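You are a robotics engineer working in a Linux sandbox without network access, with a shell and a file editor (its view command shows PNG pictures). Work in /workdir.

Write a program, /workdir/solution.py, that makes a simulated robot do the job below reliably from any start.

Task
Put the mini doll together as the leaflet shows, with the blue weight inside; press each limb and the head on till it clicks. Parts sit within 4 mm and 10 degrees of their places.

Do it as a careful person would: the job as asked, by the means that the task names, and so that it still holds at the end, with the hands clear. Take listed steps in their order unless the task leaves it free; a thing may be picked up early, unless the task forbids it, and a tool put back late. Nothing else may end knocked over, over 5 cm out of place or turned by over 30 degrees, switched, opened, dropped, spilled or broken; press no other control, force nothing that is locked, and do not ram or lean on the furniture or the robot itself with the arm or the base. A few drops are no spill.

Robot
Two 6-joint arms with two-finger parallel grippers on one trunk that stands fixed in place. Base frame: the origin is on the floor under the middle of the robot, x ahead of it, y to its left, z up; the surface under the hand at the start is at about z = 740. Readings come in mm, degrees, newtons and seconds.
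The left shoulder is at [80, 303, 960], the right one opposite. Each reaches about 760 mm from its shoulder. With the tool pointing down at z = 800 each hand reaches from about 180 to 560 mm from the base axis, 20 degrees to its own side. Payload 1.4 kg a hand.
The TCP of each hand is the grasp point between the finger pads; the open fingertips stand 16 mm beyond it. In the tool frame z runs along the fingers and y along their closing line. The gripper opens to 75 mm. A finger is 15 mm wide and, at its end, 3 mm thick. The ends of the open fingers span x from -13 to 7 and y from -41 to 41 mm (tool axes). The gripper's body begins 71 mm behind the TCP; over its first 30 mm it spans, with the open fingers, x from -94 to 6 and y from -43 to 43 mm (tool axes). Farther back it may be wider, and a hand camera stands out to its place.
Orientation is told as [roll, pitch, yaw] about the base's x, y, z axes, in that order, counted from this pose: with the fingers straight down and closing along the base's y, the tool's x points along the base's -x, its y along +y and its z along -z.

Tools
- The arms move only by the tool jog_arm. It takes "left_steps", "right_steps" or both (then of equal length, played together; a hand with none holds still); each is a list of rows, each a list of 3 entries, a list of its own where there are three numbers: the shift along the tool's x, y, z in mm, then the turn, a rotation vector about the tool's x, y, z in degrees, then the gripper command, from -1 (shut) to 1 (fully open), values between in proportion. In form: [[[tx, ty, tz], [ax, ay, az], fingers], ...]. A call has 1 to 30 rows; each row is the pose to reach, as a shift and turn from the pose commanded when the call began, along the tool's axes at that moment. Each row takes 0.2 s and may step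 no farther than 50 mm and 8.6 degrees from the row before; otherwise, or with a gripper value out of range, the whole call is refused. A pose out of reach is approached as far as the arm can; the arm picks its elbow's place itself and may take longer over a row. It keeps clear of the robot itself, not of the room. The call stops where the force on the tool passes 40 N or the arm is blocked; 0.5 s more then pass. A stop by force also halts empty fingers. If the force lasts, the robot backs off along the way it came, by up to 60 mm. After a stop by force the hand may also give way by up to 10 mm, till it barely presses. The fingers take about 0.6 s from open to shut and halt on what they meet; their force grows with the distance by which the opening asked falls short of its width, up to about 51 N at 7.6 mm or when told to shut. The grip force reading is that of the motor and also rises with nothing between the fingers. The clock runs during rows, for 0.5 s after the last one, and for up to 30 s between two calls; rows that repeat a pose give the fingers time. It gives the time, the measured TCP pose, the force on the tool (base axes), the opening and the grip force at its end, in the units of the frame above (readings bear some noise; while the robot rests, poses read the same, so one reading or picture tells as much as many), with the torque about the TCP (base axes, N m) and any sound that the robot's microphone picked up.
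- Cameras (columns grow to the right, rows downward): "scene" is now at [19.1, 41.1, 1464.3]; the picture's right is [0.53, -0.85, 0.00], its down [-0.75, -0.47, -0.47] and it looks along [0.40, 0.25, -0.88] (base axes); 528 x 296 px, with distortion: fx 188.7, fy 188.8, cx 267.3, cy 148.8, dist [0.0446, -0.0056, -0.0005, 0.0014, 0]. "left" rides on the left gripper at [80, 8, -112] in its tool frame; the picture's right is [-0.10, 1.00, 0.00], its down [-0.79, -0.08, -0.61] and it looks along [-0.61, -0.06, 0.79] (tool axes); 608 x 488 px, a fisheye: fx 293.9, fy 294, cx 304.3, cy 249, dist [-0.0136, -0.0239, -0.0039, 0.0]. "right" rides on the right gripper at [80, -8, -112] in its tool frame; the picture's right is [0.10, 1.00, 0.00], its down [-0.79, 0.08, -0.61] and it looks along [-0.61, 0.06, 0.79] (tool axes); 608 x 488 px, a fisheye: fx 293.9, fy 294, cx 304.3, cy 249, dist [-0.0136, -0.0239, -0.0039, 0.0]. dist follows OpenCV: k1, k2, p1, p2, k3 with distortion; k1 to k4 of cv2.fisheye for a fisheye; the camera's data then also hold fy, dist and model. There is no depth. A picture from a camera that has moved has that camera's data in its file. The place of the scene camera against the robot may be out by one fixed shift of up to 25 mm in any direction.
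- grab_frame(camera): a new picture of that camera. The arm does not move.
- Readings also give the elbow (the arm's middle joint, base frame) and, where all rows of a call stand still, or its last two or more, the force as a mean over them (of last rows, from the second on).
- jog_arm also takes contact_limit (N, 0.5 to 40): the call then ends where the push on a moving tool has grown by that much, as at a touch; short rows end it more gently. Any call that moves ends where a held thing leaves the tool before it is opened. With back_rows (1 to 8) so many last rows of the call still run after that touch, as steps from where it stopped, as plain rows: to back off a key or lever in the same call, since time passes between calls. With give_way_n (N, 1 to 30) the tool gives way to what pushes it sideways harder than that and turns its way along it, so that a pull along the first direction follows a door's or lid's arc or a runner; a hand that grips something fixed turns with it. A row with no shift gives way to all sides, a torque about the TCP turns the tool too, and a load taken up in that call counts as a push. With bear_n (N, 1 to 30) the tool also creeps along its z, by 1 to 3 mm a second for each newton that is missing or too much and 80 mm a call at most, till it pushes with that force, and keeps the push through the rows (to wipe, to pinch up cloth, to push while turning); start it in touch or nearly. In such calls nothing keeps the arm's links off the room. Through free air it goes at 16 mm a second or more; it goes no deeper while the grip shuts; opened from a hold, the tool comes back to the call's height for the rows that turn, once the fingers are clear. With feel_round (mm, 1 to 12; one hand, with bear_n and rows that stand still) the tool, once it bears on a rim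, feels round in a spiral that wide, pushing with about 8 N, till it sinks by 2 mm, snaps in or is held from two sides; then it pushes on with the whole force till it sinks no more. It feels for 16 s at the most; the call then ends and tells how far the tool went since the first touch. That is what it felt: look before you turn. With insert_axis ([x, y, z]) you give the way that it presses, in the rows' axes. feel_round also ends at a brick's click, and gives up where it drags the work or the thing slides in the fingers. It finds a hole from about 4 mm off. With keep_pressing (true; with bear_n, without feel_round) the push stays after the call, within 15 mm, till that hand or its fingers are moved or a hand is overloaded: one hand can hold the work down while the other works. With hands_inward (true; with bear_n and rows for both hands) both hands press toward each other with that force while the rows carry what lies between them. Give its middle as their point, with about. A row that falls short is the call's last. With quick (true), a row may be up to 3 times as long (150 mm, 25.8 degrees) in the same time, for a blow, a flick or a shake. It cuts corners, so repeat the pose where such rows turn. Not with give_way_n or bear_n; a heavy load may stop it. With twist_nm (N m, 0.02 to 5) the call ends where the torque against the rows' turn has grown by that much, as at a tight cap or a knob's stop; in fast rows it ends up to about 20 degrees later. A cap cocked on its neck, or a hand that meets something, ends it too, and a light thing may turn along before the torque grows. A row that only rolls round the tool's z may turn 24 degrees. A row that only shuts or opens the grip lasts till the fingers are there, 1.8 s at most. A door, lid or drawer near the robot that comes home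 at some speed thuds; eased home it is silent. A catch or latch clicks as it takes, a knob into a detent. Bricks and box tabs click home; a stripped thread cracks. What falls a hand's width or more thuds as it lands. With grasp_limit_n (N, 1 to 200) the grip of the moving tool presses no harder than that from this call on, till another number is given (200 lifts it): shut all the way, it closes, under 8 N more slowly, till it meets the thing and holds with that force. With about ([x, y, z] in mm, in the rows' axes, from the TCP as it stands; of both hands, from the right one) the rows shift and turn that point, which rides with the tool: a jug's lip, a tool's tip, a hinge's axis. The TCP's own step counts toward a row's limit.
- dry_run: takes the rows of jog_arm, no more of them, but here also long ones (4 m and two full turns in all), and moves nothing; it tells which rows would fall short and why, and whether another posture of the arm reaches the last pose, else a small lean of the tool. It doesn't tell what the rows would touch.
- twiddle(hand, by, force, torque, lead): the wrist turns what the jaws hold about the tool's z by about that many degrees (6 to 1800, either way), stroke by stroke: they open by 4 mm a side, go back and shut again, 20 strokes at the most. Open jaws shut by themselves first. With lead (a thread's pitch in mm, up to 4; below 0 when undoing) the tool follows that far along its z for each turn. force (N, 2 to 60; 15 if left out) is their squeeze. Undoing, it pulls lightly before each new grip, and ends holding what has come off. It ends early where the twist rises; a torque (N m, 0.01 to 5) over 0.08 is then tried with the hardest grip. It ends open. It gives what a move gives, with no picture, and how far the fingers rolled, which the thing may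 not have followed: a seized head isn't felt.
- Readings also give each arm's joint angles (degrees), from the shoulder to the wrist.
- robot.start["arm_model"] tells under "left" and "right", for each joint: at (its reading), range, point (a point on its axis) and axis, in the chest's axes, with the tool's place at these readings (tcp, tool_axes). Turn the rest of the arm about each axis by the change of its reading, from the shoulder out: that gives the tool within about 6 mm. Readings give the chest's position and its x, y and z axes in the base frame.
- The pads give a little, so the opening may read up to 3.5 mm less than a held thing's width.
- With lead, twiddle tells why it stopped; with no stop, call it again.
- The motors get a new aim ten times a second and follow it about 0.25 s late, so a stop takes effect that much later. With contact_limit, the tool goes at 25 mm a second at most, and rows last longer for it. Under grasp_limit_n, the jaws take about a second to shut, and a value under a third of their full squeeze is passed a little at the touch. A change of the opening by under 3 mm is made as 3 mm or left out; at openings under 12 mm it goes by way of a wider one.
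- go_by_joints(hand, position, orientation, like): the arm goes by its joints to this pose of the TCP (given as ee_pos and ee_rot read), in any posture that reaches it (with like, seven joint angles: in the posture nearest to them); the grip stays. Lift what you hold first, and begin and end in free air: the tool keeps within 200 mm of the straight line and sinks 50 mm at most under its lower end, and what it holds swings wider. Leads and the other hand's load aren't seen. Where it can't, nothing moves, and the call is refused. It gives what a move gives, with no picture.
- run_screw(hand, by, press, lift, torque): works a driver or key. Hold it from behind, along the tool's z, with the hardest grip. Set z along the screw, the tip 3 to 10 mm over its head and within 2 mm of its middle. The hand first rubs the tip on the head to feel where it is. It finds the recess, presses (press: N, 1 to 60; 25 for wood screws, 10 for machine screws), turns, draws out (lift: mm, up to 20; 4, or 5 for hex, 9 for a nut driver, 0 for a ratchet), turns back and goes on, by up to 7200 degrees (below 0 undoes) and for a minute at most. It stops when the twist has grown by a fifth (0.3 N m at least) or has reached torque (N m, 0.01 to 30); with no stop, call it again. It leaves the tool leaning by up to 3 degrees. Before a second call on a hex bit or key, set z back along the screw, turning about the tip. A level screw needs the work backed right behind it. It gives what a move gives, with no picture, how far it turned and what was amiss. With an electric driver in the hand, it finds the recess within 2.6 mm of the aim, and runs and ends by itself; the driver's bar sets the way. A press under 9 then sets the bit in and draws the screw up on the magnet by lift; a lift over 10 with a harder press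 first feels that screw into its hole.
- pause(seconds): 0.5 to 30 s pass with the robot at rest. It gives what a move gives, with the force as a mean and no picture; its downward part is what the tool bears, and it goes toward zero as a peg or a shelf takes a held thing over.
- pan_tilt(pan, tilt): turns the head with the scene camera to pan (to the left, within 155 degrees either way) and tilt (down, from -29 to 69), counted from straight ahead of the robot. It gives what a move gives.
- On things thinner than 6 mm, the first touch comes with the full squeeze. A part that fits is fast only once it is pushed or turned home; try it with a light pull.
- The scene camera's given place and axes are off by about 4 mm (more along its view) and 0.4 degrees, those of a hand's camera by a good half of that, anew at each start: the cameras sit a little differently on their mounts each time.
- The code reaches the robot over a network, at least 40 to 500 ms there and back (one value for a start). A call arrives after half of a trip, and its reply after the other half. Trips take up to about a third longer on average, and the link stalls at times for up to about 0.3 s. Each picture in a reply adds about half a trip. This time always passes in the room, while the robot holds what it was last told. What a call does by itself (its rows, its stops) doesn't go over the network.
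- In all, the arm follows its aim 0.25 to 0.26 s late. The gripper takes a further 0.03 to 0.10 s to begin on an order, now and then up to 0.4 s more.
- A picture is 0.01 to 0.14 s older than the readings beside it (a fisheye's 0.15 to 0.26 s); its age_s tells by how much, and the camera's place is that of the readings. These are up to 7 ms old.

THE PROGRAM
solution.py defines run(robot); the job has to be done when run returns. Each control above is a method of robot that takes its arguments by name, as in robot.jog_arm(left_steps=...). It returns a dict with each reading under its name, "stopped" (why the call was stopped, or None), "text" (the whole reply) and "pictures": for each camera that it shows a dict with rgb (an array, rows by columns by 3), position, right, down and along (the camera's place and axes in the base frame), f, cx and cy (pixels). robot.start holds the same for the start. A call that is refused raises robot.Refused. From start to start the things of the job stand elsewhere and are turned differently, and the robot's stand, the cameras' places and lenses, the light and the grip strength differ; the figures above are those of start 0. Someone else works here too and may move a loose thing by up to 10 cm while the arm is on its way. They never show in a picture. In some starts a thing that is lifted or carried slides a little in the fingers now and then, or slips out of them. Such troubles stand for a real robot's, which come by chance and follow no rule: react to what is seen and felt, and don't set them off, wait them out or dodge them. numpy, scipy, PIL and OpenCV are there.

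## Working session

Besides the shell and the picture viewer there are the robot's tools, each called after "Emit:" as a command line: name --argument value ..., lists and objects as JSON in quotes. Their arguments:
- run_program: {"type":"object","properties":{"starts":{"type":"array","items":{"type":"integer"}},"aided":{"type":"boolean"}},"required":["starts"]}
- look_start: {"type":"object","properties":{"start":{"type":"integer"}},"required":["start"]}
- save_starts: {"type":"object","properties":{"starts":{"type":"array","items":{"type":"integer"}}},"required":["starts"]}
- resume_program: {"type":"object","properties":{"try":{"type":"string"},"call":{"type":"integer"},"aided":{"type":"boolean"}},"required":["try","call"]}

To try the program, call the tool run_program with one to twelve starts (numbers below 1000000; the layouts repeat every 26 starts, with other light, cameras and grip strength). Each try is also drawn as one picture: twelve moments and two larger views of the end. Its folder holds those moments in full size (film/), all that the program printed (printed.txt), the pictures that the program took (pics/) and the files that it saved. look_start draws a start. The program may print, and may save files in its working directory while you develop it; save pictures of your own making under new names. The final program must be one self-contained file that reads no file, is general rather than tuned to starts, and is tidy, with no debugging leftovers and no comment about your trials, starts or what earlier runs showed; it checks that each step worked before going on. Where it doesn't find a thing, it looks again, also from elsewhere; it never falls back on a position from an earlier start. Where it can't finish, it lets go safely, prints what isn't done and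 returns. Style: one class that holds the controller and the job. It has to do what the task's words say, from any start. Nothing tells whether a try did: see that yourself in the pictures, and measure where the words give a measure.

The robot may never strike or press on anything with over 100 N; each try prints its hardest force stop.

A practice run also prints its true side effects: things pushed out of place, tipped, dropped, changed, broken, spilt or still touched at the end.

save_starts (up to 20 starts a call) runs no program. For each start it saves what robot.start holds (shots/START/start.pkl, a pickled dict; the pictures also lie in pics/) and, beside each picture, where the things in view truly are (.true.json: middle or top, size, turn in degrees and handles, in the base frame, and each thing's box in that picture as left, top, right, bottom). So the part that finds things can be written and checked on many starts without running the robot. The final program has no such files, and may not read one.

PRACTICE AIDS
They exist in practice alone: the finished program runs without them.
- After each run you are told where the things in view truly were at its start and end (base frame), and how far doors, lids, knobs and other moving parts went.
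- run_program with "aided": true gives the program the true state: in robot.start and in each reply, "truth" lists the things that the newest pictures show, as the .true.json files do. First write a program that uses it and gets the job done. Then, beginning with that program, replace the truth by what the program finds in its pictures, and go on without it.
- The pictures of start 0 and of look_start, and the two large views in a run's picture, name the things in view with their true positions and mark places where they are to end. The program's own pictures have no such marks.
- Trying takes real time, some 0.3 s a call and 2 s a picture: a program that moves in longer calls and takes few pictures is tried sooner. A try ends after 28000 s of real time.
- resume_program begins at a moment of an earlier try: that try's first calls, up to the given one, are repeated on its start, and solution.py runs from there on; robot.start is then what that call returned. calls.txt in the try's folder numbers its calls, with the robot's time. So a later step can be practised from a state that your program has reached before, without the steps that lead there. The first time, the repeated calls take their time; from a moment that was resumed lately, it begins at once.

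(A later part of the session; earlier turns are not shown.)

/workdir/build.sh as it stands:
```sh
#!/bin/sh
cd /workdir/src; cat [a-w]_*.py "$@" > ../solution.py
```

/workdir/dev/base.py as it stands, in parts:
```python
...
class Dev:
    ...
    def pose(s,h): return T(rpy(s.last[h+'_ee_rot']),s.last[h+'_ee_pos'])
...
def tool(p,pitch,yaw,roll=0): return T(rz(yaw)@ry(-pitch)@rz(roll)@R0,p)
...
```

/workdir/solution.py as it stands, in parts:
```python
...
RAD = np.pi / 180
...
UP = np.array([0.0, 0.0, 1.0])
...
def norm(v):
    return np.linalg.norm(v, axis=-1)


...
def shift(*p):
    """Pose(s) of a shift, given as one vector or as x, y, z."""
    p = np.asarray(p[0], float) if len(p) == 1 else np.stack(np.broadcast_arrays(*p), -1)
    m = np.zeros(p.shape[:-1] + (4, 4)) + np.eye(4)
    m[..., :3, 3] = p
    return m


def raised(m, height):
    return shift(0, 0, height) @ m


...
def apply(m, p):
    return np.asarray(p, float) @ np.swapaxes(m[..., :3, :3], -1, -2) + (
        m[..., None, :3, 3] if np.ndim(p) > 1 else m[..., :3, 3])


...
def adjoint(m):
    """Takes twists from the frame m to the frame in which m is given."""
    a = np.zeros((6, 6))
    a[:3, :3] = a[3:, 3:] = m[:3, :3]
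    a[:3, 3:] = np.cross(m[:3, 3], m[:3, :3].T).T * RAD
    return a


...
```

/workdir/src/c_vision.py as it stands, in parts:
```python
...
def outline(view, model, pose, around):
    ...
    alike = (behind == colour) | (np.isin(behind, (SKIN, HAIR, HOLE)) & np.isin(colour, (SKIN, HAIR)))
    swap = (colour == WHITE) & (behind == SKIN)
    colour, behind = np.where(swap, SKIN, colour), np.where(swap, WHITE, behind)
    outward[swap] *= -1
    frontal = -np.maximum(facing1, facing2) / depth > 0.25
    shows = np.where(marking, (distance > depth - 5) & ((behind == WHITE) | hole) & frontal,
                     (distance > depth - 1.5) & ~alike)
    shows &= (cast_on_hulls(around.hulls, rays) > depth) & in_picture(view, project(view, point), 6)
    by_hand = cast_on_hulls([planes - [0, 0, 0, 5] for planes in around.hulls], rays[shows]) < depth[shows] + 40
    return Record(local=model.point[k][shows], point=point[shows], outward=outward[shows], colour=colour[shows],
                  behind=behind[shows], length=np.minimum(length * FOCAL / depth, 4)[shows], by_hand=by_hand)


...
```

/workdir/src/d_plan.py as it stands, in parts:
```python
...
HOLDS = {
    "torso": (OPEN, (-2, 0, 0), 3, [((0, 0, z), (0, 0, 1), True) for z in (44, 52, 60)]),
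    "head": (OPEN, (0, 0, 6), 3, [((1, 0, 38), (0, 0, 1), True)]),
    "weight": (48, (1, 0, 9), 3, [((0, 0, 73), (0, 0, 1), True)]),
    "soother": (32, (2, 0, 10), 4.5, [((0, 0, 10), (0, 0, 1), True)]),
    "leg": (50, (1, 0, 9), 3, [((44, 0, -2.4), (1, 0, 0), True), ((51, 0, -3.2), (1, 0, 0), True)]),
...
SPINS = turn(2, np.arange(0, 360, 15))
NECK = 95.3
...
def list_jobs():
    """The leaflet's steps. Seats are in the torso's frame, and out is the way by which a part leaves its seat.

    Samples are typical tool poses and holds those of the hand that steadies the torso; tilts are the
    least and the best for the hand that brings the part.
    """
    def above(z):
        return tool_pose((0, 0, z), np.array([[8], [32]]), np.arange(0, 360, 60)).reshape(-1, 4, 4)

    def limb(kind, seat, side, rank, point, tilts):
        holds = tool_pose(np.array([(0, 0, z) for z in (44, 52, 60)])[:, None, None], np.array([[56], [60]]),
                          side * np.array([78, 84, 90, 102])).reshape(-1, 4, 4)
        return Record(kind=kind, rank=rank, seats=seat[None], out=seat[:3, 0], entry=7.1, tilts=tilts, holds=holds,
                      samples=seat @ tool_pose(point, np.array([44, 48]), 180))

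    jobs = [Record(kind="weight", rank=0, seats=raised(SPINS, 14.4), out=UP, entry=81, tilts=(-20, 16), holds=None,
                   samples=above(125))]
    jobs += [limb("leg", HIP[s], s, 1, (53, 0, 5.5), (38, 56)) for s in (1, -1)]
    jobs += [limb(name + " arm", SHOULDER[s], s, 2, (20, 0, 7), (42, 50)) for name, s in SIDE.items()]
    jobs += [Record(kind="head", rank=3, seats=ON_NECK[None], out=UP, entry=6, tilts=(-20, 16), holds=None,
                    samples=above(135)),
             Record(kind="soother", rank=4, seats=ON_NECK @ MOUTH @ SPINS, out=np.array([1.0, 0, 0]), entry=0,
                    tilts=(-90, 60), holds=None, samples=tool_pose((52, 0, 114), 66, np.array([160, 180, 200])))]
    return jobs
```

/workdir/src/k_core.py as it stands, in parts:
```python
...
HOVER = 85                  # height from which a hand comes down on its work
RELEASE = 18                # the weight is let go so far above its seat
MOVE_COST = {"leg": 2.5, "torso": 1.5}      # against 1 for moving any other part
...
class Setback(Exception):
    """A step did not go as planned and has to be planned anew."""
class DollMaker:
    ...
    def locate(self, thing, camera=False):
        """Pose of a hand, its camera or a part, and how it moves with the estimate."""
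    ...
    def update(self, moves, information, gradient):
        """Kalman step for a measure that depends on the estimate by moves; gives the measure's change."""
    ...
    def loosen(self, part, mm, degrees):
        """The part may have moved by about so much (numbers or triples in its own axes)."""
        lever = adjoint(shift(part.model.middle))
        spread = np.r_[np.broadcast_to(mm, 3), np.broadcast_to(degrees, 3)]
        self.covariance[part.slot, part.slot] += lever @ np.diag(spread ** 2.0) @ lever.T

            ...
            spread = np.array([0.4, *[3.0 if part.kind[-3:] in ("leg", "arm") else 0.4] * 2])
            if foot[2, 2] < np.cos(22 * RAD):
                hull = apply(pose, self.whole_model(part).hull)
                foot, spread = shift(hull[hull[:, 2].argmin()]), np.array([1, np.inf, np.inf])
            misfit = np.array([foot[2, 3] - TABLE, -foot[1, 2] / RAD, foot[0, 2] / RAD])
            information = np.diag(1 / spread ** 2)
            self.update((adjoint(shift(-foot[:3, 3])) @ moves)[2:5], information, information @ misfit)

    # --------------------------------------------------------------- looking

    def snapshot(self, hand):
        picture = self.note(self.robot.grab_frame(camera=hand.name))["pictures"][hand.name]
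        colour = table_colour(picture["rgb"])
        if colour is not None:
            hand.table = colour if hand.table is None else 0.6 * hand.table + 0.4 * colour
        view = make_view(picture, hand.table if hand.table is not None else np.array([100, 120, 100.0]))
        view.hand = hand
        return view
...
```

```bash
cd /workdir && cat src/n_skills.py src/o_run.py src/x_dev.py dev/off.py dev/show.py dev/fake.py
```

```text
    # --------------------------------------------------------------- handling

    def find_in_place(self, hand, part):
        """Looks at a part that is about to be touched, which must not have gone far."""
        before = self.where(part)
        if not self.look(hand, part) and not self.look(hand, part, any_way=True):
            if part.pose is not None:
                self.forget(part)
            raise Setback("the %s is not where it was" % part.kind)
        change = twist_of(inverse(before) @ self.where(part))
        if norm(change[:3]) > 40 or norm(change[3:]) > 25:
            raise Setback("the %s has moved" % part.kind)

    def grip(self, hand, part, grasp):
        """Comes down on a part, looking on the way, and shuts the fingers on it."""
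        hand.asked = HOLDS[part.kind][0]
        self.travel(hand, raised(self.where(part) @ grasp, HOVER))
        for heights, step in (((HOVER, 40), 12), ((40, 14), 8), ((14, 0), 4)):
            self.find_in_place(hand, part)
            goal = self.where(part) @ grasp
            room, parts = self.gaps(self.body(hand, goal, hand.asked), self.family(part))
            if min(room + 3, parts.min(), joint_margin(self.joints_for(hand, goal))) < 0:
                raise Setback("no room to take the %s" % part.kind)
            self.check(hand, self.slide(hand, *raised(goal, np.array(heights)), step=step))
        self.look(hand, part)
        self.settle(hand, self.where(part) @ grasp, 1.0, tries=6)
        self.check(hand, self.set_grip(hand, 0))
        self.loosen(part, 1.5, 4)
        if hand.opening < 3:
            raise Setback("the fingers missed the %s" % part.kind)

    def inspect(self, hand, part):
        """Finds how a part sits in the fingers, in which it may have slid."""
        for mm, degrees in ((1, 2), (4, 10), (10, 25)):
            self.loosen(part, mm, degrees)
            if self.look(hand, part):
                return
            self.check(hand, True)
        raise Setback("the %s doesn't show in the hand" % part.kind)

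    def pick(self, hand, part, grasp):
        self.park(self.other(hand))
        self.grip(hand, part, grasp)
        self.hand_over(part, hand)
        self.inspect(hand, part)
        self.check(hand, self.slide(hand, raised(self.where(hand), 30), step=8))

    def withdraw(self, hand, part, back=0):
        """Opens the fingers round a part, looks at it, backs off by so much and rises clear of it."""
        self.set_grip(hand, HOLDS[part.kind][0])
        self.slacken(hand, 1)
        self.look(hand, part)
        clear = self.where(hand) @ shift(0, 0, -back)
        self.check(hand, self.slide(hand, clear, raised(clear, HOVER - back), step=8))

    def put_down(self, hand, part, station):
        """Sets the held part down till it bears on the table."""
        def goal(height):
            return raised(station @ inverse(part.pose), height)

        self.travel(hand, goal(HOVER))
        for height, step in ((30, 12), (7, 6)):
            self.inspect(hand, part)
            if self.clearance(hand, self.joints_for(hand, goal(np.array([7]))))[0] < -2:
                raise Setback("the place for the %s is taken" % part.kind)
            self.check(hand, self.slide(hand, goal(height), step=step))
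        self.settle(hand, goal(6), 1.0, tries=6)
        self.check(hand, self.slide(hand, goal(-6), step=3, learn=False))
        self.play([(hand, np.array([hand.q + hand.bias] * 3))])
        self.hand_over(part, None)
        self.loosen(part, 1.5, 4)
        self.put_on_table(part)
        self.withdraw(hand, part)
        self.find_in_place(hand, part)

    # ------------------------------------------------------------- assembling

    def aimed(self, plan, gap, aside=0):
        """Tool pose at which the held part is so far out of its seat."""
        return self.where(self.torso) @ shift(plan.job.out * gap + aside) @ plan.seat @ inverse(plan.part.pose)

    def offset(self, plan):
        """How far the part is out of its seat, and how far aside, in the torso's frame."""
        away = (inverse(self.where(self.torso)) @ self.where(plan.part))[:3, 3] - plan.seat[:3, 3]
        return away @ plan.job.out, away - plan.job.out * (away @ plan.job.out)

    def watch(self, plan, touched=0.0):
        """Both cameras look at the part and the doll, which may have given way where they were touched."""
        self.loosen(plan.part, 0.1 + touched, 0.3 + 2 * touched)
        self.loosen(self.torso, 0.1 + touched, 0.3 + 2 * touched)
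        seen = set()
        for hand in plan.watchers:
            self.slacken(hand, 0.15 + touched)
            self.look(hand, self.torso, plan.part)
            seen |= {part for part in self.parts if part.fit and part.fit.good}
        self.check(plan.hand, True)
        if not seen >= {self.torso, plan.part}:
            raise Setback("lost sight of the %s or of the doll" % plan.part.kind)

    def assist(self, plan):
        """The other hand holds the torso down for a limb; for any other part it only lends its camera."""
        helper, site, job = self.other(plan.hand), self.where(self.torso), plan.job
        lane = self.body(plan.hand, np.array([self.where(plan.hand), self.aimed(plan, job.entry)]), plan.hand.asked)
        if job.holds is None:
            point = apply(site, plan.seat[:3, 3] + job.out * job.entry)
            sight = point - (self.aimed(plan, job.entry) @ plan.hand.mount)[:3, 3]
            tool = self.viewpoint(helper, point, 160, 70, lane.reshape(-1, 4), sight)[1]
            if tool is None:
                return
            self.travel(helper, tool)
        else:
            cost, blocked = self.assess(helper, site @ job.holds, OPEN, self.family(self.torso), [plan.part])
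            apart = ball_gaps(self.body(helper, site @ job.holds, 50), lane[1]).min(1)
            cost += self.bother(blocked) * 10 + 2 * np.clip(1 - apart / 30, 0, 2) ** 2
            if cost.min() > 10:
                raise Setback("no room to hold the torso")
            self.grip(helper, self.torso, job.holds[cost.argmin()])
            plan.holder, plan.rest = helper, helper.q + helper.bias
            down = self.strain(helper, -10 * UP, self.where(self.torso)[:3, 3])
            self.check(helper, self.play([(helper, plan.rest + down * np.linspace(0.2, 1, 5)[:, None])]))
            self.put_on_table(self.torso)
        plan.watchers.insert(0, helper)

    def engage(self, plan):
        """Strokes towards the seat, each aimed by how the last one missed, till the part has entered."""
        hand, entry, aim = plan.hand, plan.job.entry, np.zeros(3)
        for attempt in range(12):
            self.check(hand, self.slide(hand, self.aimed(plan, entry + 12, aim), step=4))
            self.check(hand, self.slide(hand, self.aimed(plan, entry + 3, aim), step=1.5, learn=False))
            self.watch(plan)
            gap, aside = self.offset(plan)
            if norm(aside) < 0.8 + 0.15 * attempt:
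                self.check(hand, self.slide(hand, self.aimed(plan, entry - 6, aim), step=1.2, learn=False))
                self.watch(plan, 0.5)
                gap, aside = self.offset(plan)
                if gap < entry - 3:
                    return
            aim -= 0.7 * aside
        raise Setback("the %s won't enter" % plan.part.kind)

    def press(self, plan):
        """Pushes harder and harder, with the holder pushing back, till the part clicks."""
        site = self.where(self.torso)
        push, point = -site[:3, :3] @ plan.job.out, apply(site, plan.seat[:3, 3])
        loads = [(plan.hand, backward(plan.hand.name, plan.hand.command), self.strain(plan.hand, push, point), 0)]
        if plan.holder:
            down = self.strain(plan.holder, -UP, site[:3, 3])
            loads.append((plan.holder, plan.rest, 0.7 * (self.strain(plan.holder, -push, point) + down), 10 * down))
        for force in (8, 12, 16, 20, 24, 28):
            forces = np.r_[np.linspace(0, force, 8), force, force, np.linspace(force, 0, 7)][:, None]
            done = self.play([(hand, q + lead * forces + base * np.clip(1 - forces / 14, 0, 1))
                              for hand, q, lead, base in loads])
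            if "snap" in self.sounds or "click" in self.sounds:
                return
            self.check(plan.hand, done)
            self.watch(plan, 0.7)
        raise Setback("the %s doesn't click" % plan.part.kind)

    def assemble(self, plan):
        hand, part, job = plan.hand, plan.part, plan.job
        plan.holder, plan.watchers = None, [hand]
        self.pick(hand, part, plan.grasp)
        self.travel(hand, raised(self.aimed(plan, job.entry + 45 - 25 * job.out[2]), 40 - 30 * job.out[2]))
        self.inspect(hand, part)
        self.find_in_place(hand, self.torso)
        self.assist(plan)
        self.watch(plan, 0.7)
        self.check(hand, self.slide(hand, self.aimed(plan, job.entry + 20), step=8))
        self.watch(plan)
        self.engage(plan)
        if part is self.weight:
            self.check(hand, self.slide(hand, self.aimed(plan, RELEASE), step=4, learn=False))
        elif part is not self.soother:
            self.press(plan)
        self.assume(part, self.torso, plan.seat, 1, 3)
        self.jobs.remove(job)
        self.withdraw(hand, part, 0 if job.out[2] else 35)
        if plan.holder:
            self.park(hand)
            self.play([(plan.holder, np.linspace(backward(plan.holder.name, plan.holder.command), plan.rest, 5))])
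            self.withdraw(plan.holder, self.torso)

    def free_hands(self):
        """After a setback: sets down what is held, lets go of the rest and rises."""
        for hand in self.hands:
            if hand.asked == 0 and not self.held(hand):
                self.play([(hand, np.linspace(backward(hand.name, hand.command), hand.q, 5))])
                self.set_grip(hand, OPEN)
        raise RuntimeError("setback")

    def run(self):
        self.survey()
        for _ in range(40):
            if not self.jobs:
                break
            try:
                if self.missing():
                    self.search(*self.missing())
                plan = self.prepare()
                if plan:
                    self.assemble(plan)
            except Setback as setback:
                print("Setback:", setback)
                if any(hand.asked == 0 for hand in self.hands):
                    self.free_hands()
        for hand in self.hands:
            self.park(hand)


def run(robot):
    DollMaker(robot).run()


import pickle, time, os, sys, types
sys.modules['rec'] = types.ModuleType('rec'); sys.modules['rec'].Record = Record; Record.__module__ = 'rec'
np.set_printoptions(precision=2, suppress=True, linewidth=190)


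def true_pose(t):
    c = np.array(t['centre'], float); n = t['name'].split()[-1]
    if n in ('torso', 'head'):
        return n, shift(c[0], c[1], TABLE) @ turn(2, t['yaw'] - 90) @ shift(-2.2 * (n == 'head'), 0, 0)
    if n == 'leg':
        return n, shift(c[0], c[1], TABLE) @ turn(2, t['yaw'] + 173.3) @ shift(-40, 0, 0) @ REST[n]
    if n == 'arm':
        n, s = ('left arm', 1) if t['tilt'] == 94 else ('right arm', -1)
        return n, shift(c[0], c[1], TABLE) @ turn(2, t['yaw'] + 90 * s) @ shift(-22.5, 20 * s, 0) @ REST[n]
    return n, shift(c[0], c[1], TABLE)


class Counting:
    def __init__(s, robot):
        s.r = robot; s.start = robot.start; s.Refused = robot.Refused; s.n = 0; s.last = robot.start; s.truth = robot.start.get('truth')
    def __getattr__(s, k):
        def f(**kw):
            s.n += 1; s.last = getattr(s.r, k)(**kw)
            if s.last.get('truth'): s.truth = s.last['truth']
            if s.last.get('stopped'): print('#%d STOPPED' % s.n, s.last['stopped'])
            extra = [l for l in s.last['text'].split('\n') if not l.startswith(('left', 'right', 'clock', 'chest', 'head pan', 'stops so far', 'stopped in'))]
            extra += [l for l in s.last['text'].split('\n') if 'reach' in l]
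            if extra and k != 'grab_frame': print('#%d' % s.n, k, extra)
            return s.last
        return f


class Trial(DollMaker):
    quiet = True
    def __init__(s, robot):
        os.makedirs('dbg', exist_ok=True)
        if 'BLOB' in globals():
            s.robot = Counting(robot); s.models = build_models(); s.load(BLOB)
        else: super().__init__(Counting(robot))
    def say(s, *a): print('#%d' % s.robot.n, *a)
    def state(s, full):
        return pickle.dumps({k: v for k, v in s.__dict__.items() if k not in ('robot', 'models', 'view', 'shots') and (full or k != 'room')}, 4)
    def dump(s, name):
        for p in s.parts: p.model = None
        views = [h.__dict__.pop('view', None) for h in s.hands]
        open('dbg/%s.pkl' % name, 'wb').write(pickle.dumps((s.robot.n, s.state(not name.isdigit()))))
        for p in s.parts: p.model = s.models[p.kind]
        for h, v in zip(s.hands, views): h.view = v
    def load(s, blob):
        s.robot.n, st = pickle.loads(blob); s.__dict__.update(pickle.loads(st)); s.shots = None
        for p in s.parts: p.model = s.models[p.kind]
    def snapshot(s, hand):
        v = super().snapshot(hand); s.dump('%04d' % s.robot.n)
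        pickle.dump(dict(s.robot.last['pictures'][hand.name], rgb=cv2.imencode('.png', v.rgb)[1], hand=hand.name), open('dbg/%04d.pic' % s.robot.n, 'wb'))
        return v
    def draw(s, view):
        k = 2; im = cv2.resize((255 * (view.rgb / 255.) ** .7).astype(np.uint8), None, fx=k, fy=k, interpolation=cv2.INTER_CUBIC)
        for p in s.known():
            l = outline(view, p.model, s.expectation(view, p).pose, s.surroundings(view, p))
            if len(l.point) < 3: continue
            find_edges(view, l, 3)
            for uv, q, o in zip(project(view, l.point), l.sure, l.offset):
                cv2.circle(im, tuple(np.round(uv * k + .5).astype(int).tolist()), 1, (80, 80, 255) if q < .3 else (0, 255, 0) if abs(o) < 1 else (255, 0, 0), -1)
        cv2.imwrite('dbg/%04d_%s.jpg' % (s.robot.n, view.hand.name), im[..., ::-1])
    def look(s, hand, *wanted, **kw):
        r = super().look(hand, *wanted, **kw); s.draw(hand.view)
        s.say('look', hand.name, r, ' '.join('%s%s:%.2f/%d/%d' % ('' if p.fit.good else '!', p.kind.replace(' ', '')[:5], p.fit.match, p.fit.shown, p.fit.oddness) for p in s.known() if p.fit and p.fit.shown > 15))
        return r
    def settle(s, hand, goal, within=0.6, point=(0, 0, 0), *a, **kw):
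        n = s.robot.n; r = super().settle(hand, goal, within, point, *a, **kw)
        if not s.quiet or not r: s.say('settle', hand.name, r, s.robot.n - n, twist_about(apply(s.where(hand), point), goal @ inverse(s.where(hand))), 'bias', hand.bias, 'band', hand.band)
        return r
    def follow(s, hand, path, learn=True, extra=0.):
        q0, c0 = hand.q.copy(), backward(hand.name, hand.command); r = super().follow(hand, path, learn, extra)
        with open('dbg/follow.txt', 'a') as f: print(s.robot.n, hand.index, int(learn), len(path), *np.r_[q0, c0, path[-1], backward(hand.name, hand.command), hand.q].round(3), file=f)
        return r
    def from_truth(s, things):
        for t in things:
            k, P = true_pose(t)
            for p in s.parts:
                if p.kind == k and (p.pose is None or norm(p.pose[:3, 3] - P[:3, 3]) < 20):
                    if p.pose is None: s.assume(p, None, P, 2, 3); s.put_on_table(p)
                    break
    def refresh_map(s):
        if s.shots: super().refresh_map()
    def pick(s, hand, part, grasp):
        s.say('PICK', hand.name, part.kind, 'at', twist_of(s.where(part)), 'tilt %.0f' % tilt_of(s.where(part) @ grasp)); super().pick(hand, part, grasp)
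        s.say('picked', hand.opening, twist_of(grasp @ part.pose))
    def put_down(s, hand, part, station):
        s.say('PUT', twist_of(station)); super().put_down(hand, part, station); s.say('put', twist_of(inverse(station) @ s.where(part)))
    def watch(s, plan, touched=0.):
        a = twist_of(inverse(s.where(s.torso) @ plan.seat) @ s.where(plan.part)); super().watch(plan, touched)
        s.say('read', a[:3], 'seen', twist_of(inverse(s.where(s.torso) @ plan.seat) @ s.where(plan.part)), 'F', plan.hand.force)
    def prepare(s):
        s.dump('P%04d' % s.robot.n); return super().prepare()
    def press(s, plan):
        s.plan = plan; s.dump('press%04d' % s.robot.n); super().press(plan)
    def assemble(s, plan):
        s.say('JOB', plan.job.kind); super().assemble(plan); s.say('done', plan.job.kind, twist_of(inverse(plan.seat) @ plan.part.pose))
    def survey(s):
        if s.shots is not None: super().survey()


def run(robot):
    Trial(robot).run()
"""offline access to logged states and pictures"""
import sys,glob,pickle,cv2,numpy as np,os
src=''.join(open(f).read() for f in sorted(glob.glob('/workdir/src/[a-w]_*.py')))+open('/workdir/src/x_dev.py').read()
exec(compile(src,'all','exec'),globals())
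_M=None
def blank():
    global _M
    s=Trial.__new__(Trial); s.robot=Record(n=0)
    if _M is None: _M=build_models()
    s.models=_M; return s
def rundir(run): return glob.glob('/workdir/runs/%s*'%run)[0]
def state(run,name):
    s=blank(); f=glob.glob(rundir(run)+'/**/%s.pkl'%(name if isinstance(name,str) else '%04d'%name),recursive=True)[0]
    s.load(open(f,'rb').read()); return s
def pic(run,n):
    p=pickle.load(open(glob.glob(rundir(run)+'/**/%04d.pic'%n,recursive=True)[0],'rb')); p['rgb']=cv2.imdecode(p['rgb'],1); return p
def both(run,n):
    s=state(run,n); p=pic(run,n); h=s.hands[p['hand']=='right']; v=make_view(p,h.table); v.hand=h; return s,v
def overlay(s,v,fits,k=3,reach=3):
    im=cv2.resize((255*(v.rgb/255.)**.7).astype(np.uint8),None,fx=k,fy=k,interpolation=cv2.INTER_CUBIC); pts=[]
    for p,pose in fits:
        l=outline(v,p.model,pose,s.surroundings(v,p))
        if len(l.point)<3: continue
        find_edges(v,l,reach); uvs=project(v,l.point); pts.append(uvs)
        for uv,q,o in zip(uvs,l.sure,l.offset):
            cv2.circle(im,tuple(np.round(uv*k+(k-1)/2).astype(int).tolist()),1,(80,80,255) if q<.3 else (0,255,0) if abs(o)<1 else (255,0,0),-1)
    if not pts: return cv2.resize(im,(600,600))[...,::-1].copy()
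    pts=np.vstack(pts); c=(pts.min(0)+pts.max(0))/2; r=max((pts.max(0)-pts.min(0)).max()/2+12,30)
    return cv2.resize(cv2.getRectSubPix(im,(int(2*r*k),)*2,tuple((c*k).tolist())),(600,600),interpolation=cv2.INTER_AREA)[...,::-1].copy()
def sheet(ims,names=None,n=3,f='/workdir/tmp/a.png'):
    for im,t in zip(ims,names or []): cv2.putText(im,t,(5,20),0,.6,(0,255,255),2)
    while len(ims)%n: ims.append(ims[0]*0)
    cv2.imwrite(f,np.vstack([np.hstack(ims[i:i+n]) for i in range(0,len(ims),n)]))
LAY=pickle.load(open('/workdir/tmp/layouts.pkl','rb'))
def truth(n): return [true_pose(t) for t in LAY[n%26] if 'shirt' not in t['name'] and 'leaf' not in t['name']]
def reading(name,q,opening=75.):
    tool=forward(name,q); r=tool@DOWN
    return {name+'_ee_pos':tool[:3,3],name+'_ee_rot':np.array([np.arctan2(r[2,1],r[2,2]),-np.arcsin(r[2,0]),np.arctan2(r[1,0],r[0,0])])/RAD,name+'_grip_width':opening,name+'_contact_force':[0,0,0]}
def survey_replies(n):
    d='/workdir/runs/%s_start%d'%('025' if n<12 else '026' if n<24 else '027',n); out=[]
    for f in sorted(glob.glob(d+'/dbg/*.pic')):
        st=pickle.loads(pickle.loads(open(f[:-4]+'.pkl','rb').read())[1]); p=pickle.load(open(f,'rb')); p['rgb']=cv2.imdecode(p['rgb'],1)
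        r={'pictures':{p['hand']:p},'hand':p['hand'],'name':f[-8:-4],'mounts':[h.mount for h in st['hands']]}
        for h in st['hands']: r.update(reading(h.name,h.q,h.opening))
        out.append(r)
    return out
def maker(first,cls=None):
    """a DollMaker that starts at these readings"""
    blank(); globals()['build_models']=lambda:_M
    start=dict(first,pictures={})
    for name,m in zip(SIDE,first['mounts']):
        c=shift(first[name+'_ee_pos'])@turn(2,first[name+'_ee_rot'][2])@turn(1,first[name+'_ee_rot'][1])@turn(0,first[name+'_ee_rot'][0])@DOWN@m
        start['pictures'][name]=dict(position=c[:3,3],along=c[:3,2],down=c[:3,1])
    return (cls or DollMaker)(Record(start=start))
import sys,glob,cv2,numpy as np
run=sorted(glob.glob('/workdir/runs/%s*'%sys.argv[1]))[0];ims=[];z=None
for a in sys.argv[2:]:
    if a.startswith('z'): z=[int(x) for x in a[1:].split(',')];continue
    f=sorted(glob.glob(run+'/**/%04d_*.jpg'%int(a),recursive=True))
    if not f: print('no',a);continue
    im=cv2.imread(f[0])
    im=im[z[1]*2-z[2]*2:z[1]*2+z[2]*2,z[0]*2-z[2]*2:z[0]*2+z[2]*2] if z else im[:,120:1096]
    im=cv2.resize(im,(600,600),interpolation=cv2.INTER_AREA);cv2.putText(im,f[0].split('/')[-1][:-4],(5,20),0,.7,(0,255,255),2);ims.append(im)
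n=2 if len(ims) in(2,4) else min(3,len(ims))
while len(ims)%n: ims.append(ims[0]*0)
cv2.imwrite('/workdir/tmp/a.png',np.vstack([np.hstack(ims[i:i+n]) for i in range(0,len(ims),n)]))
from off import *
import time,traceback
class Fake(DollMaker):
    def setup(s,n,seed=0):
        s.room,poses=pickle.load(open('/workdir/tmp/room%d.pkl'%n,'rb')); s.log=[]; s.n=n; s.film=[]; s.random=np.random.default_rng(seed); s.calls=0; s.looks=0
        T=truth(n); d=np.median([min((p[:3,3]-P[:3,3] for k,P in T),key=norm) for p in poses if p is not None],0)*(1,1,0)
        for p,P in zip(s.parts,poses):
            if P is None: P=shift(d)@max((Q for k,Q in T if k==p.kind),key=lambda Q:min(norm(Q[:3,3]+d-x[:3,3]) for x in poses if x is not None))
            P=shift(P[0,3],P[1,3],TABLE)@turn(2,azimuth(P[:3,0]))@REST[p.kind]; s.assume(p,None,P,1,1)
        for h in s.hands: h.q=s.joints_for(h,s.home(h)); h.command=forward(h.name,h.q); h.parked=True; h.adrift=False; h.band*=0
    def survey(s): pass
    def refresh_map(s): pass
    def put_on_table(s,part):
        P=s.where(part)
        if (P@inverse(REST[part.kind]))[2,2]>.9: part.pose=shift(P[0,3],P[1,3],TABLE)@turn(2,azimuth(P[:3,0]))@REST[part.kind]
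    def look(s,hand,*w,**k):
        s.looks+=1
        for p in s.parts: p.fit=Record(good=True)
        return True
    def follow(s,hand,path,learn=True,extra=0):
        s.calls+=1; m=joint_margin(path).min()
        if m<0: s.log.append('LIMIT%.0f'%m)
        hand.q=path[-1].copy(); hand.command=forward(hand.name,hand.q); hand.opening=hand.asked or hand.opening; return True
    def play(s,plans,**o): s.sounds='snap'; return True
    def strain(s,*a): return np.zeros(6)
    def set_grip(s,hand,o,**k): hand.opening=o or max(hand.asked-26,8); hand.asked=o; return True
    def shot(s): s.film.append(([(p.kind,moved_balls(s.where(p),p.model.balls)) for p in s.known()],[s.body(h,s.where(h),h.opening) for h in s.hands],s.log[-1]))
    def pick(s,hand,part,grasp):
        s.log.append('%s:%s(%d)'%(hand.name[0].upper(),part.kind.replace('left ','l').replace('right ','r'),round(float(tilt_of(s.where(part)@grasp))))); super().pick(hand,part,grasp); s.shot()
    def put_down(s,hand,part,st):
        s.log[-1]+='>%d,%d,%d'%(st[0,3],st[1,3],azimuth(st[:3,0])); super().put_down(hand,part,st); s.shot()
    def engage(s,plan):
        super().engage(plan); s.log[-1]+='*%d%s'%(tilt_of(s.where(plan.hand)),'' if len(plan.watchers)>1 else ' NOOBS'); s.shot()
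        g=ball_gaps(*[s.body(h,s.where(h),h.opening) for h in s.hands]).min()
        if g<10: s.log.append('ARMS%.0f'%g)
    def route(s,hand,goal):
        path=super().route(hand,goal); c=s.clearance(hand,path).min()
        if c<3:
            cs=s.clearance(hand,path); k=cs.argmin(); b=s.body(hand,forward(hand.name,path[k]),hand.opening if s.held(hand) else hand.asked); room,parts=s.gaps(b,s.family(s.held(hand)) if s.held(hand) else ()); o=s.other(hand)
            s.log.append('CLOSE%.0f[%s %d/%d room%.0f %s%.0f arms%.0f]'%(c,hand.name[0],k,len(path),room,s.parts[parts.argmin()].kind,parts.min(),ball_gaps(b,s.body(o,s.where(o),o.opening)).min())+str((ball_gaps(b,s.body(o,s.where(o),o.opening)).argmin(),ball_gaps(s.body(o,s.where(o),o.opening),b).argmin())))
        return path
def draw(s):
    ims=[]
    for parts,hands,name in s.film:
        r=s.room; im=cv2.resize(np.dstack([(r.tall<0)*155,(r.edge>0)*60+r.flat*30,r.flat*(r.edge<=0)*100]).astype(np.uint8)[10:95,45:145],None,fx=4,fy=4,interpolation=0)
        def circ(b,c,t): 
            for x,y,z,q in b: cv2.circle(im,(int((y+455)*.4),int((x+5)*.4)),int(q*.4),c,t)
        for k,b in parts: circ(b,{'weight':(255,100,0),'soother':(255,255,0),'torso':(255,255,255),'head':(50,80,160)}.get(k,(120,160,255)),-1)
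        for b in hands: circ(b[::2],(160,160,160),1)
        ims.append(im[::-1,::-1].copy())
    sheet(ims,[f[2] for f in s.film],n=5)
def job(n,seed=0,show=False):
    s=maker(survey_replies(0)[0],Fake); s.setup(n,seed); t=time.time()
    try:
        for i in range(16):
            if not s.jobs: break
            plan=s.prepare()
            if plan: s.assemble(plan)
    except Setback as e:
        s.log.append('SETBACK %s'%e)
        if show: traceback.print_exc()
    print('%2d %3.0fs moves %d left %d |'%(n,time.time()-t,sum('>' in l for l in s.log),len(s.jobs)),' '.join(s.log),flush=True)
    if show: draw(s); print(s.calls,s.looks)
    return s
def j2(n): job(n%26,n//26)
if __name__=='__main__':
    if len(sys.argv)==2: job(int(sys.argv[1])%26,int(sys.argv[1])//26,True)
    else:
        from multiprocessing import Pool
        Pool(2).map(j2,[int(a) for a in sys.argv[1:]] or range(26),1)
```

```bash
cd /workdir && cat runs/030*/printed.txt | cut -c1-260; ls runs/030*/ runs/030*/dbg | head -80
```

```text
#8 look left True head:0.85/102/0 weigh:0.95/18/0 leg:0.97/118/0 right:0.92/83/0
#10 look left True torso:0.81/298/0 head:0.85/114/0 leg:0.98/136/0 leg:0.91/118/0 lefta:0.90/116/0 right:0.94/94/0
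#12 look left True torso:0.80/367/0 weigh:0.92/82/0 leg:0.97/130/2 leg:0.94/134/1 lefta:0.95/112/1 sooth:0.97/33/0
#14 look left True head:0.90/132/1 weigh:0.91/115/0 leg:0.96/162/3 lefta:0.95/133/0 sooth:0.94/41/0
#16 look left True torso:0.81/390/0 head:0.82/131/1 weigh:0.91/110/0 leg:0.99/125/0 leg:0.89/140/0 lefta:0.89/136/0 right:0.95/119/0
#19 look right True 
#21 look right True torso:0.80/219/4 head:0.85/88/0 weigh:0.99/83/2 leg:0.81/84/0 leg:0.92/109/0 lefta:0.93/98/1
#23 look right True torso:0.82/179/12 leg:0.95/127/8 lefta:0.94/113/0
#25 look right True torso:0.80/324/12 weigh:0.96/109/1 leg:0.95/158/0 lefta:0.94/140/0 sooth:0.96/43/0
#27 look right True leg:0.89/136/2 lefta:0.93/115/0 sooth:0.96/39/0
#28 PICK right torso at [453.26 152.4  740.36   0.18   0.22 128.16] tilt 32
#30 look right True torso:0.83/719/0 head:0.87/83/2 weigh:0.94/192/4 leg:0.93/218/3 right:0.86/124/2
#32 look right True torso:0.87/753/5 head:0.85/57/0 weigh:0.90/118/1 leg:0.85/172/0 right:0.91/89/0
#34 look right True torso:0.85/589/4 head:0.83/37/0 weigh:0.88/73/0 leg:0.84/150/0 right:0.84/45/0
#36 look right True torso:0.85/549/5 weigh:0.96/36/0 leg:0.86/138/0 right:0.90/38/0
#42 settle right False 6 [-1.83 -1.92 -4.24 -0.64 -0.39  0.14] bias [ 0.    0.04 -0.22  0.06  0.    0.  ] band [0.25 0.52 0.34 0.33 0.42 0.33]
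#44 look right True torso:0.85/478/3 head:0.81/92/1 weigh:0.89/112/10 leg:0.78/194/0
#45 picked 47.6 [-4.24  3.43 -1.33 -0.06  0.42 -0.34]
#45 PUT [457.79 104.88 740.     0.     0.   174.38]
#47 look right True torso:0.88/485/0 head:0.89/209/0 weigh:0.66/222/14 right:0.81/136/0
#49 look right True torso:0.92/458/0 head:0.87/245/1 weigh:0.96/228/7 right:0.82/113/0
#58 look right True torso:0.89/622/0 head:0.87/235/0 weigh:0.94/120/0 right:0.81/106/0
#60 look right True torso:0.76/728/7 head:0.83/221/12 weigh:0.96/222/4 !leg:0.04/151/0 !right:0.00/128/0
#60 put [-1.98 -3.69  0.18  0.02 -0.15 -0.37]
#60 JOB weight
#60 PICK left weight at [537.33 159.07 740.24   0.06   0.11   1.9 ] tilt 16
#63 look left True !torso:0.09/449/0 head:0.88/242/1 weigh:0.81/170/1 !leg:0.34/90/4 lefta:0.82/171/0
#65 look left True torso:0.75/423/2 head:0.85/283/0 weigh:0.82/215/5 !leg:0.40/33/0 lefta:0.77/190/1
#67 look left True torso:0.69/371/2 head:0.86/316/1 weigh:0.82/242/2 !leg:0.41/48/0 lefta:0.78/186/0
#69 look left True torso:0.69/344/4 head:0.86/337/4 weigh:0.84/252/4 !leg:0.24/43/0 lefta:0.74/190/1
#73 look left True torso:0.73/488/1 head:0.85/338/7 weigh:0.62/186/0 lefta:0.66/84/0
#74 picked 19.5 [ 1.8  -0.82  0.99 -0.22  0.08 -0.37]
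#76 look left True torso:0.72/433/5 head:0.90/172/3 weigh:0.78/186/0 leg:0.91/149/1 lefta:0.86/127/0
#77 look left True torso:0.72/432/0 head:0.92/172/0 weigh:0.78/182/0 leg:0.92/149/1 lefta:0.88/127/0
#79 look right True torso:0.77/463/9 head:0.93/83/2 weigh:0.87/179/1 leg:0.92/141/8 leg:0.95/106/2 lefta:0.95/130/0 sooth:0.85/48/0
#80 look left True torso:0.73/434/0 head:0.91/173/0 weigh:0.77/182/0 leg:0.91/147/0 lefta:0.86/128/0
#80 read [  0.15   3.45 107.64] seen [  0.02   3.22 107.03   0.98   0.61   1.79] F [ 4.3 -1.   0.8]
#82 look right True torso:0.78/461/0 head:0.93/67/0 weigh:0.91/171/0 leg:0.92/143/0 leg:0.98/108/0 lefta:0.94/129/0 sooth:0.84/48/0
#83 look left True torso:0.68/459/1 head:0.91/178/0 weigh:0.77/182/0 leg:0.95/141/0 lefta:0.84/143/0
#83 read [-2.1   2.94 99.85] seen [-1.84  3.36 99.8   0.54 -0.03  0.47] F [ 4.  -1.3  0.1]
#86 look right True torso:0.78/435/0 head:0.90/52/0 weigh:0.93/171/0 leg:0.92/143/0 leg:0.97/109/0 lefta:0.94/129/0 sooth:0.88/48/0
#87 look left True torso:0.68/470/0 head:0.91/184/1 weigh:0.71/182/0 leg:0.89/151/0 lefta:0.82/151/0
#87 read [-1.4   0.07 83.79] seen [-1.48  0.02 83.59  0.16  0.19  1.78] F [ 3.1 -1.4 -0.5]
#90 look right True torso:0.78/430/0 head:0.91/51/0 weigh:0.93/167/1 leg:0.91/143/0 leg:0.98/109/0 lefta:0.95/127/0 sooth:0.87/48/0
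#91 look left True torso:0.69/482/3 head:0.92/184/0 weigh:0.67/183/0 leg:0.90/143/0 lefta:0.87/167/0 sooth:0.95/23/0
#91 read [-0.78 -0.01 83.46] seen [-1.83 -0.51 83.39  0.08  0.29  0.95] F [ 2.4 -1.1  0. ]
#94 look right True torso:0.71/428/0 head:0.94/53/0 weigh:0.93/142/2 leg:0.93/145/0 leg:0.97/109/0 lefta:0.89/127/0 sooth:0.85/48/0
#95 look left True torso:0.62/493/7 head:0.92/189/3 weigh:0.71/182/0 leg:0.93/146/0 lefta:0.87/169/0 sooth:0.97/21/0
#95 read [ 1.8   2.2  79.32] seen [ 0.62  0.99 79.75  0.25  0.3  -0.46] F [-2.2  0.8 -1. ]
#98 look right True torso:0.78/442/0 head:0.94/51/0 weigh:0.93/167/1 leg:0.92/143/0 leg:0.98/111/0 lefta:0.94/127/0 sooth:0.85/48/0
#99 look left True torso:0.68/465/1 head:0.90/185/0 weigh:0.77/183/0 leg:0.88/145/0 lefta:0.83/163/0 sooth:0.95/21/0
#99 read [ 1.31 -0.9  86.52] seen [ 1.7  -0.05 86.53  0.14  0.08  0.22] F [ 1.2 -1.  -0.1]
#102 look right True torso:0.78/434/0 head:0.91/52/0 weigh:0.93/166/1 leg:0.92/143/0 leg:0.97/111/0 lefta:0.93/127/0 sooth:0.85/48/0
#103 look left True torso:0.67/483/0 head:0.91/187/0 weigh:0.74/182/0 leg:0.89/146/0 lefta:0.89/164/0 sooth:0.98/21/0
#103 read [ 1.37  1.4  84.24] seen [ 1.33  1.12 83.67  0.19  0.07  0.27] F [ 3.4 -1.2 -0.5]
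#106 look right True torso:0.77/433/0 head:0.92/52/0 weigh:0.93/166/2 leg:0.91/144/0 leg:0.98/113/0 lefta:0.90/126/0 sooth:0.89/48/0
#107 look left True torso:0.67/479/3 head:0.91/186/2 weigh:0.76/183/0 leg:0.86/146/0 lefta:0.85/165/0 sooth:0.97/21/0
#107 read [-0.07  0.18 84.1 ] seen [ 1.02  0.89 84.63  0.25  0.06  0.41] F [-0.4  0.1  0.3]
#109 look right True torso:0.71/430/0 head:0.94/52/0 weigh:0.94/134/0 leg:0.91/143/0 leg:0.97/113/0 lefta:0.93/126/0 sooth:0.90/48/0
#110 look left True torso:0.60/497/0 head:0.89/188/0 weigh:0.72/134/0 leg:0.90/148/0 lefta:0.86/159/0 sooth:0.96/21/0
#110 read [-0.98 -0.3  75.14] seen [-0.33  0.96 74.88  0.04  0.07 -0.34] F [1.6 0.2 0.1]
#113 look left False torso:0.58/710/0 head:0.86/181/0 !weigh:0.15/53/0 leg:0.66/133/0 lefta:0.73/134/0
#114 done weight [0. 0. 0. 0. 0. 0.]
#114 JOB leg
#114 PICK right leg at [ 485.02    3.52  753.08   -0.61   -1.55 -173.95] tilt 48
#117 look right True torso:0.68/559/20 head:0.95/62/0 !weigh:0.00/32/0 leg:0.87/109/0 leg:0.86/258/1 lefta:0.88/161/0 !right:0.14/35/0 sooth:0.73/64/0
#119 look right True torso:0.72/615/5 head:0.94/59/0 !weigh:0.00/27/0 leg:0.79/112/0 leg:0.73/247/0 lefta:0.97/101/0 sooth:0.77/62/0
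#121 look right True torso:0.66/488/3 head:0.74/57/0 leg:0.78/109/0 leg:0.65/225/1 lefta:0.93/78/0 sooth:0.77/61/0
#123 look right True torso:0.63/481/0 !head:0.52/38/0 leg:0.83/107/0 leg:0.57/248/0 lefta:0.85/51/0 sooth:0.75/60/0
#125 look right False torso:0.67/528/0 head:0.73/60/0 leg:0.79/109/0 !leg:0.35/157/1 sooth:0.72/60/0
#126 look right False torso:0.65/530/0 head:0.73/61/0 leg:0.73/107/0 !leg:0.47/146/4 sooth:0.72/60/0
#127 look right False torso:0.68/534/0 head:0.72/61/0 leg:0.77/107/0 !leg:0.46/146/0 sooth:0.74/60/0
Setback: the leg doesn't show in the hand
Traceback (most recent call last):
  File "solution.py", line 1857, in run
    self.assemble(plan)
    ~~~~~~~~~~~~~^^^^^^
  File "solution.py", line 1968, in assemble
    s.say('JOB', plan.job.kind); super().assemble(plan); s.say('done', plan.job.kind, twist_of(inverse(plan.seat) @ plan.part.pose))
                                 ~~~~~~~~~~~~~~~~^^^^^^
  File "solution.py", line 1818, in assemble
    self.pick(hand, part, plan.grasp)
    ~~~~~~~~~^^^^^^^^^^^^^^^^^^^^^^^^
  File "solution.py", line 1956, in pick
    s.say('PICK', hand.name, part.kind, 'at', twist_of(s.where(part)), 'tilt %.0f' % tilt_of(s.where(part) @ grasp)); super().pick(hand, part, grasp)
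                                                                                                                      ~~~~~~~~~~~~^^^^^^^^^^^^^^^^^^^
  File "solution.py", line 1701, in pick
    self.inspect(hand, part)
    ~~~~~~~~~~~~^^^^^^^^^^^^
  File "solution.py", line 1695, in inspect
    raise Setback("the %s doesn't show in the hand" % part.kind)
<run_path>.Setback: the leg doesn't show in the hand

During handling of the above exception, another exception occurred:

Traceback (most recent call last):
  File "solution.py", line 1974, in run
    Trial(robot).run()
    ~~~~~~~~~~~~~~~~^^
  File "solution.py", line 1861, in run
    self.free_hands()
    ~~~~~~~~~~~~~~~^^
  File "solution.py", line 1845, in free_hands
    raise RuntimeError("setback")
RuntimeError: setback
runs/030_start10/:
calls.txt
dbg
film
film.png
pics
printed.txt
solution.py

runs/030_start10/dbg:
0008.pic
0008.pkl
0008_left.jpg
0010.pic
0010.pkl
0010_left.jpg
0012.pic
0012.pkl
0012_left.jpg
0014.pic
0014.pkl
0014_left.jpg
0016.pic
0016.pkl
0016_left.jpg
0019.pic
0019.pkl
0019_right.jpg
0021.pic
0021.pkl
0021_right.jpg
0023.pic
0023.pkl
0023_right.jpg
0025.pic
0025.pkl
0025_right.jpg
0027.pic
0027.pkl
0027_right.jpg
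0030.pic
0030.pkl
0030_right.jpg
0032.pic
0032.pkl
0032_right.jpg
0034.pic
0034.pkl
0034_right.jpg
0036.pic
0036.pkl
0036_right.jpg
0044.pic
0044.pkl
0044_right.jpg
0047.pic
0047.pkl
0047_right.jpg
0049.pic
0049.pkl
0049_right.jpg
0058.pic
0058.pkl
0058_right.jpg
0060.pic
0060.pkl
0060_right.jpg
0063.pic
0063.pkl
0063_left.jpg
0065.pic
0065.pkl
0065_left.jpg
0067.pic
0067.pkl
0067_left.jpg
0069.pic
0069.pkl
0069_left.jpg
0073.pic
```

View /workdir/start0/pics/000_scene.png

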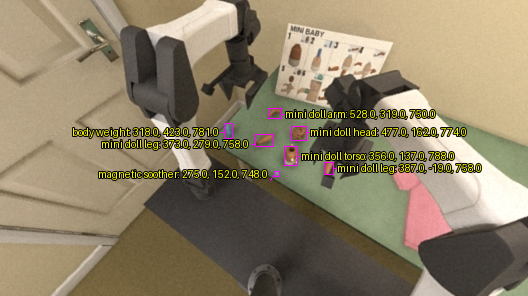

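```bash
cd /workdir && python3 dev/show.py 030 110 113 121 123 125 127
```

```text
(no output)
```

View /workdir/tmp/a.png

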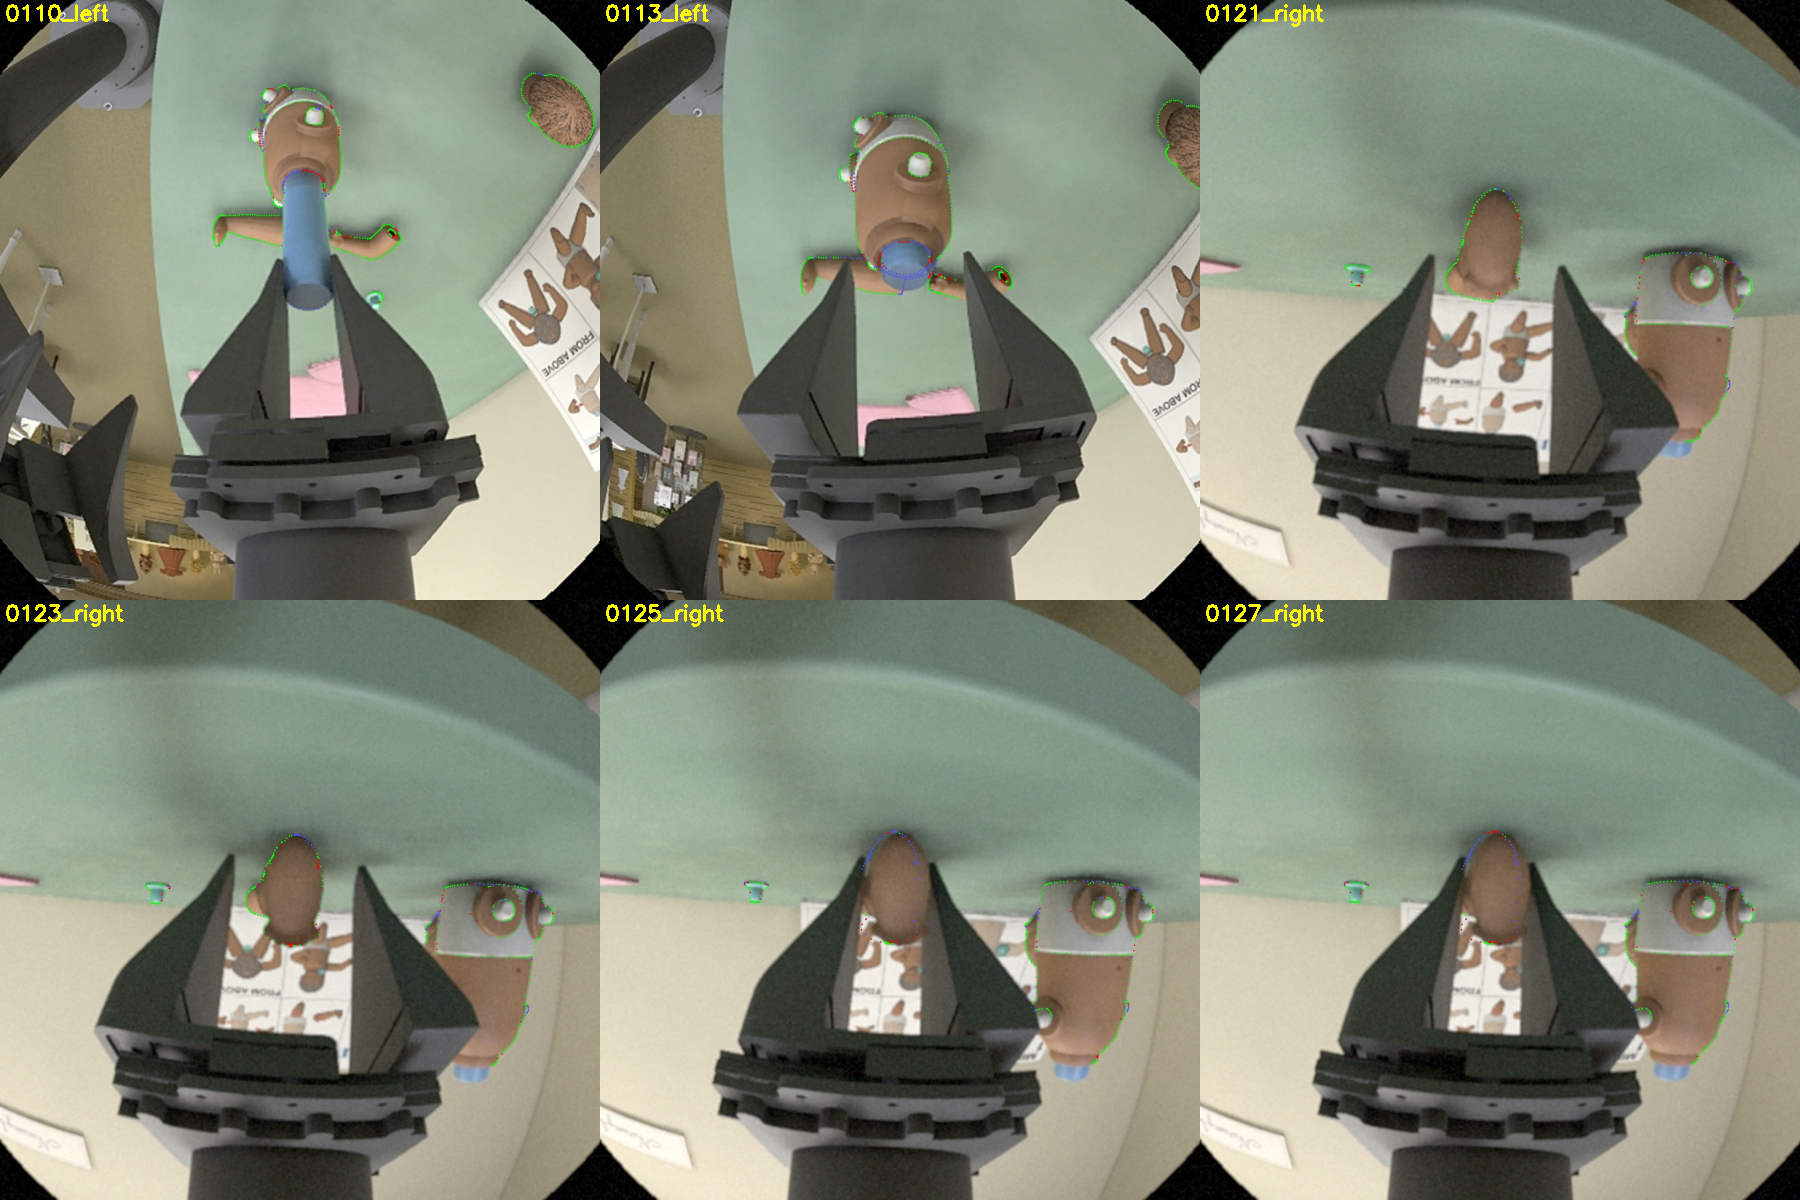

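```bash
cd /workdir && python3 - <<'E'
import re
def sub(f,a,b,c=1):
    s=open(f).read(); assert s.count(a)>=1,(f,a); open(f,'w').write(s.replace(a,b) if c==0 else s.replace(a,b,c))
sub('src/c_vision.py','< depth[shows] + 40','< depth[shows] + 8')
sub('src/d_plan.py','seats=raised(SPINS, 14.4), out=UP, entry=81,','seats=raised(SPINS, 24), out=UP, entry=NECK - 24,')
sub('src/k_core.py','RELEASE = 18 ','RELEASE = 11 ')
sub('src/k_core.py','''    # --------------------------------------------------------------- looking
''','''    def put_in_fingers(self, hand, part):
        """Tells the estimate that the shut fingers have drawn the part into their middle and along their pads."""
        _, pinch, _, lines = HOLDS[part.kind]
        (tool, tool_moves), (pose, moves) = self.locate(hand), self.locate(part)
        point, direction, _ = min(lines, key=lambda line: norm(apply(pose, line[0]) - apply(tool, pinch)))
        point, direction, across = apply(pose, point), pose[:3, :3] @ direction, tool[:3, 1]
        self.loosen(part, 1 + 3 * np.abs(across @ pose[:3, :3]), 4)
        slope = np.array([[*across, 0, 0, 0], [0, 0, 0, *np.cross(direction, across)]])
        misfit = np.array([across @ (point - tool[:3, 3]), across @ direction / RAD])
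        information = np.diag(1 / (np.array([0.5, 1]) + np.array([0.02, 0.06]) * hand.opening) ** 2)
        self.update(slope @ adjoint(shift(-point)) @ (moves - tool_moves), information, information @ misfit)

    # --------------------------------------------------------------- looking
''')
sub('src/n_skills.py','''        self.loosen(part, 1.5, 4)
        if hand.opening < 3:
            raise Setback("the fingers missed the %s" % part.kind)
''','''        if hand.opening < 3:
            raise Setback("the fingers missed the %s" % part.kind)
        self.put_in_fingers(hand, part)
''')
E
./build.sh x_dev.py; python3 -c "import ast;ast.parse(open('solution.py').read())"
```

```text
(no output)
```

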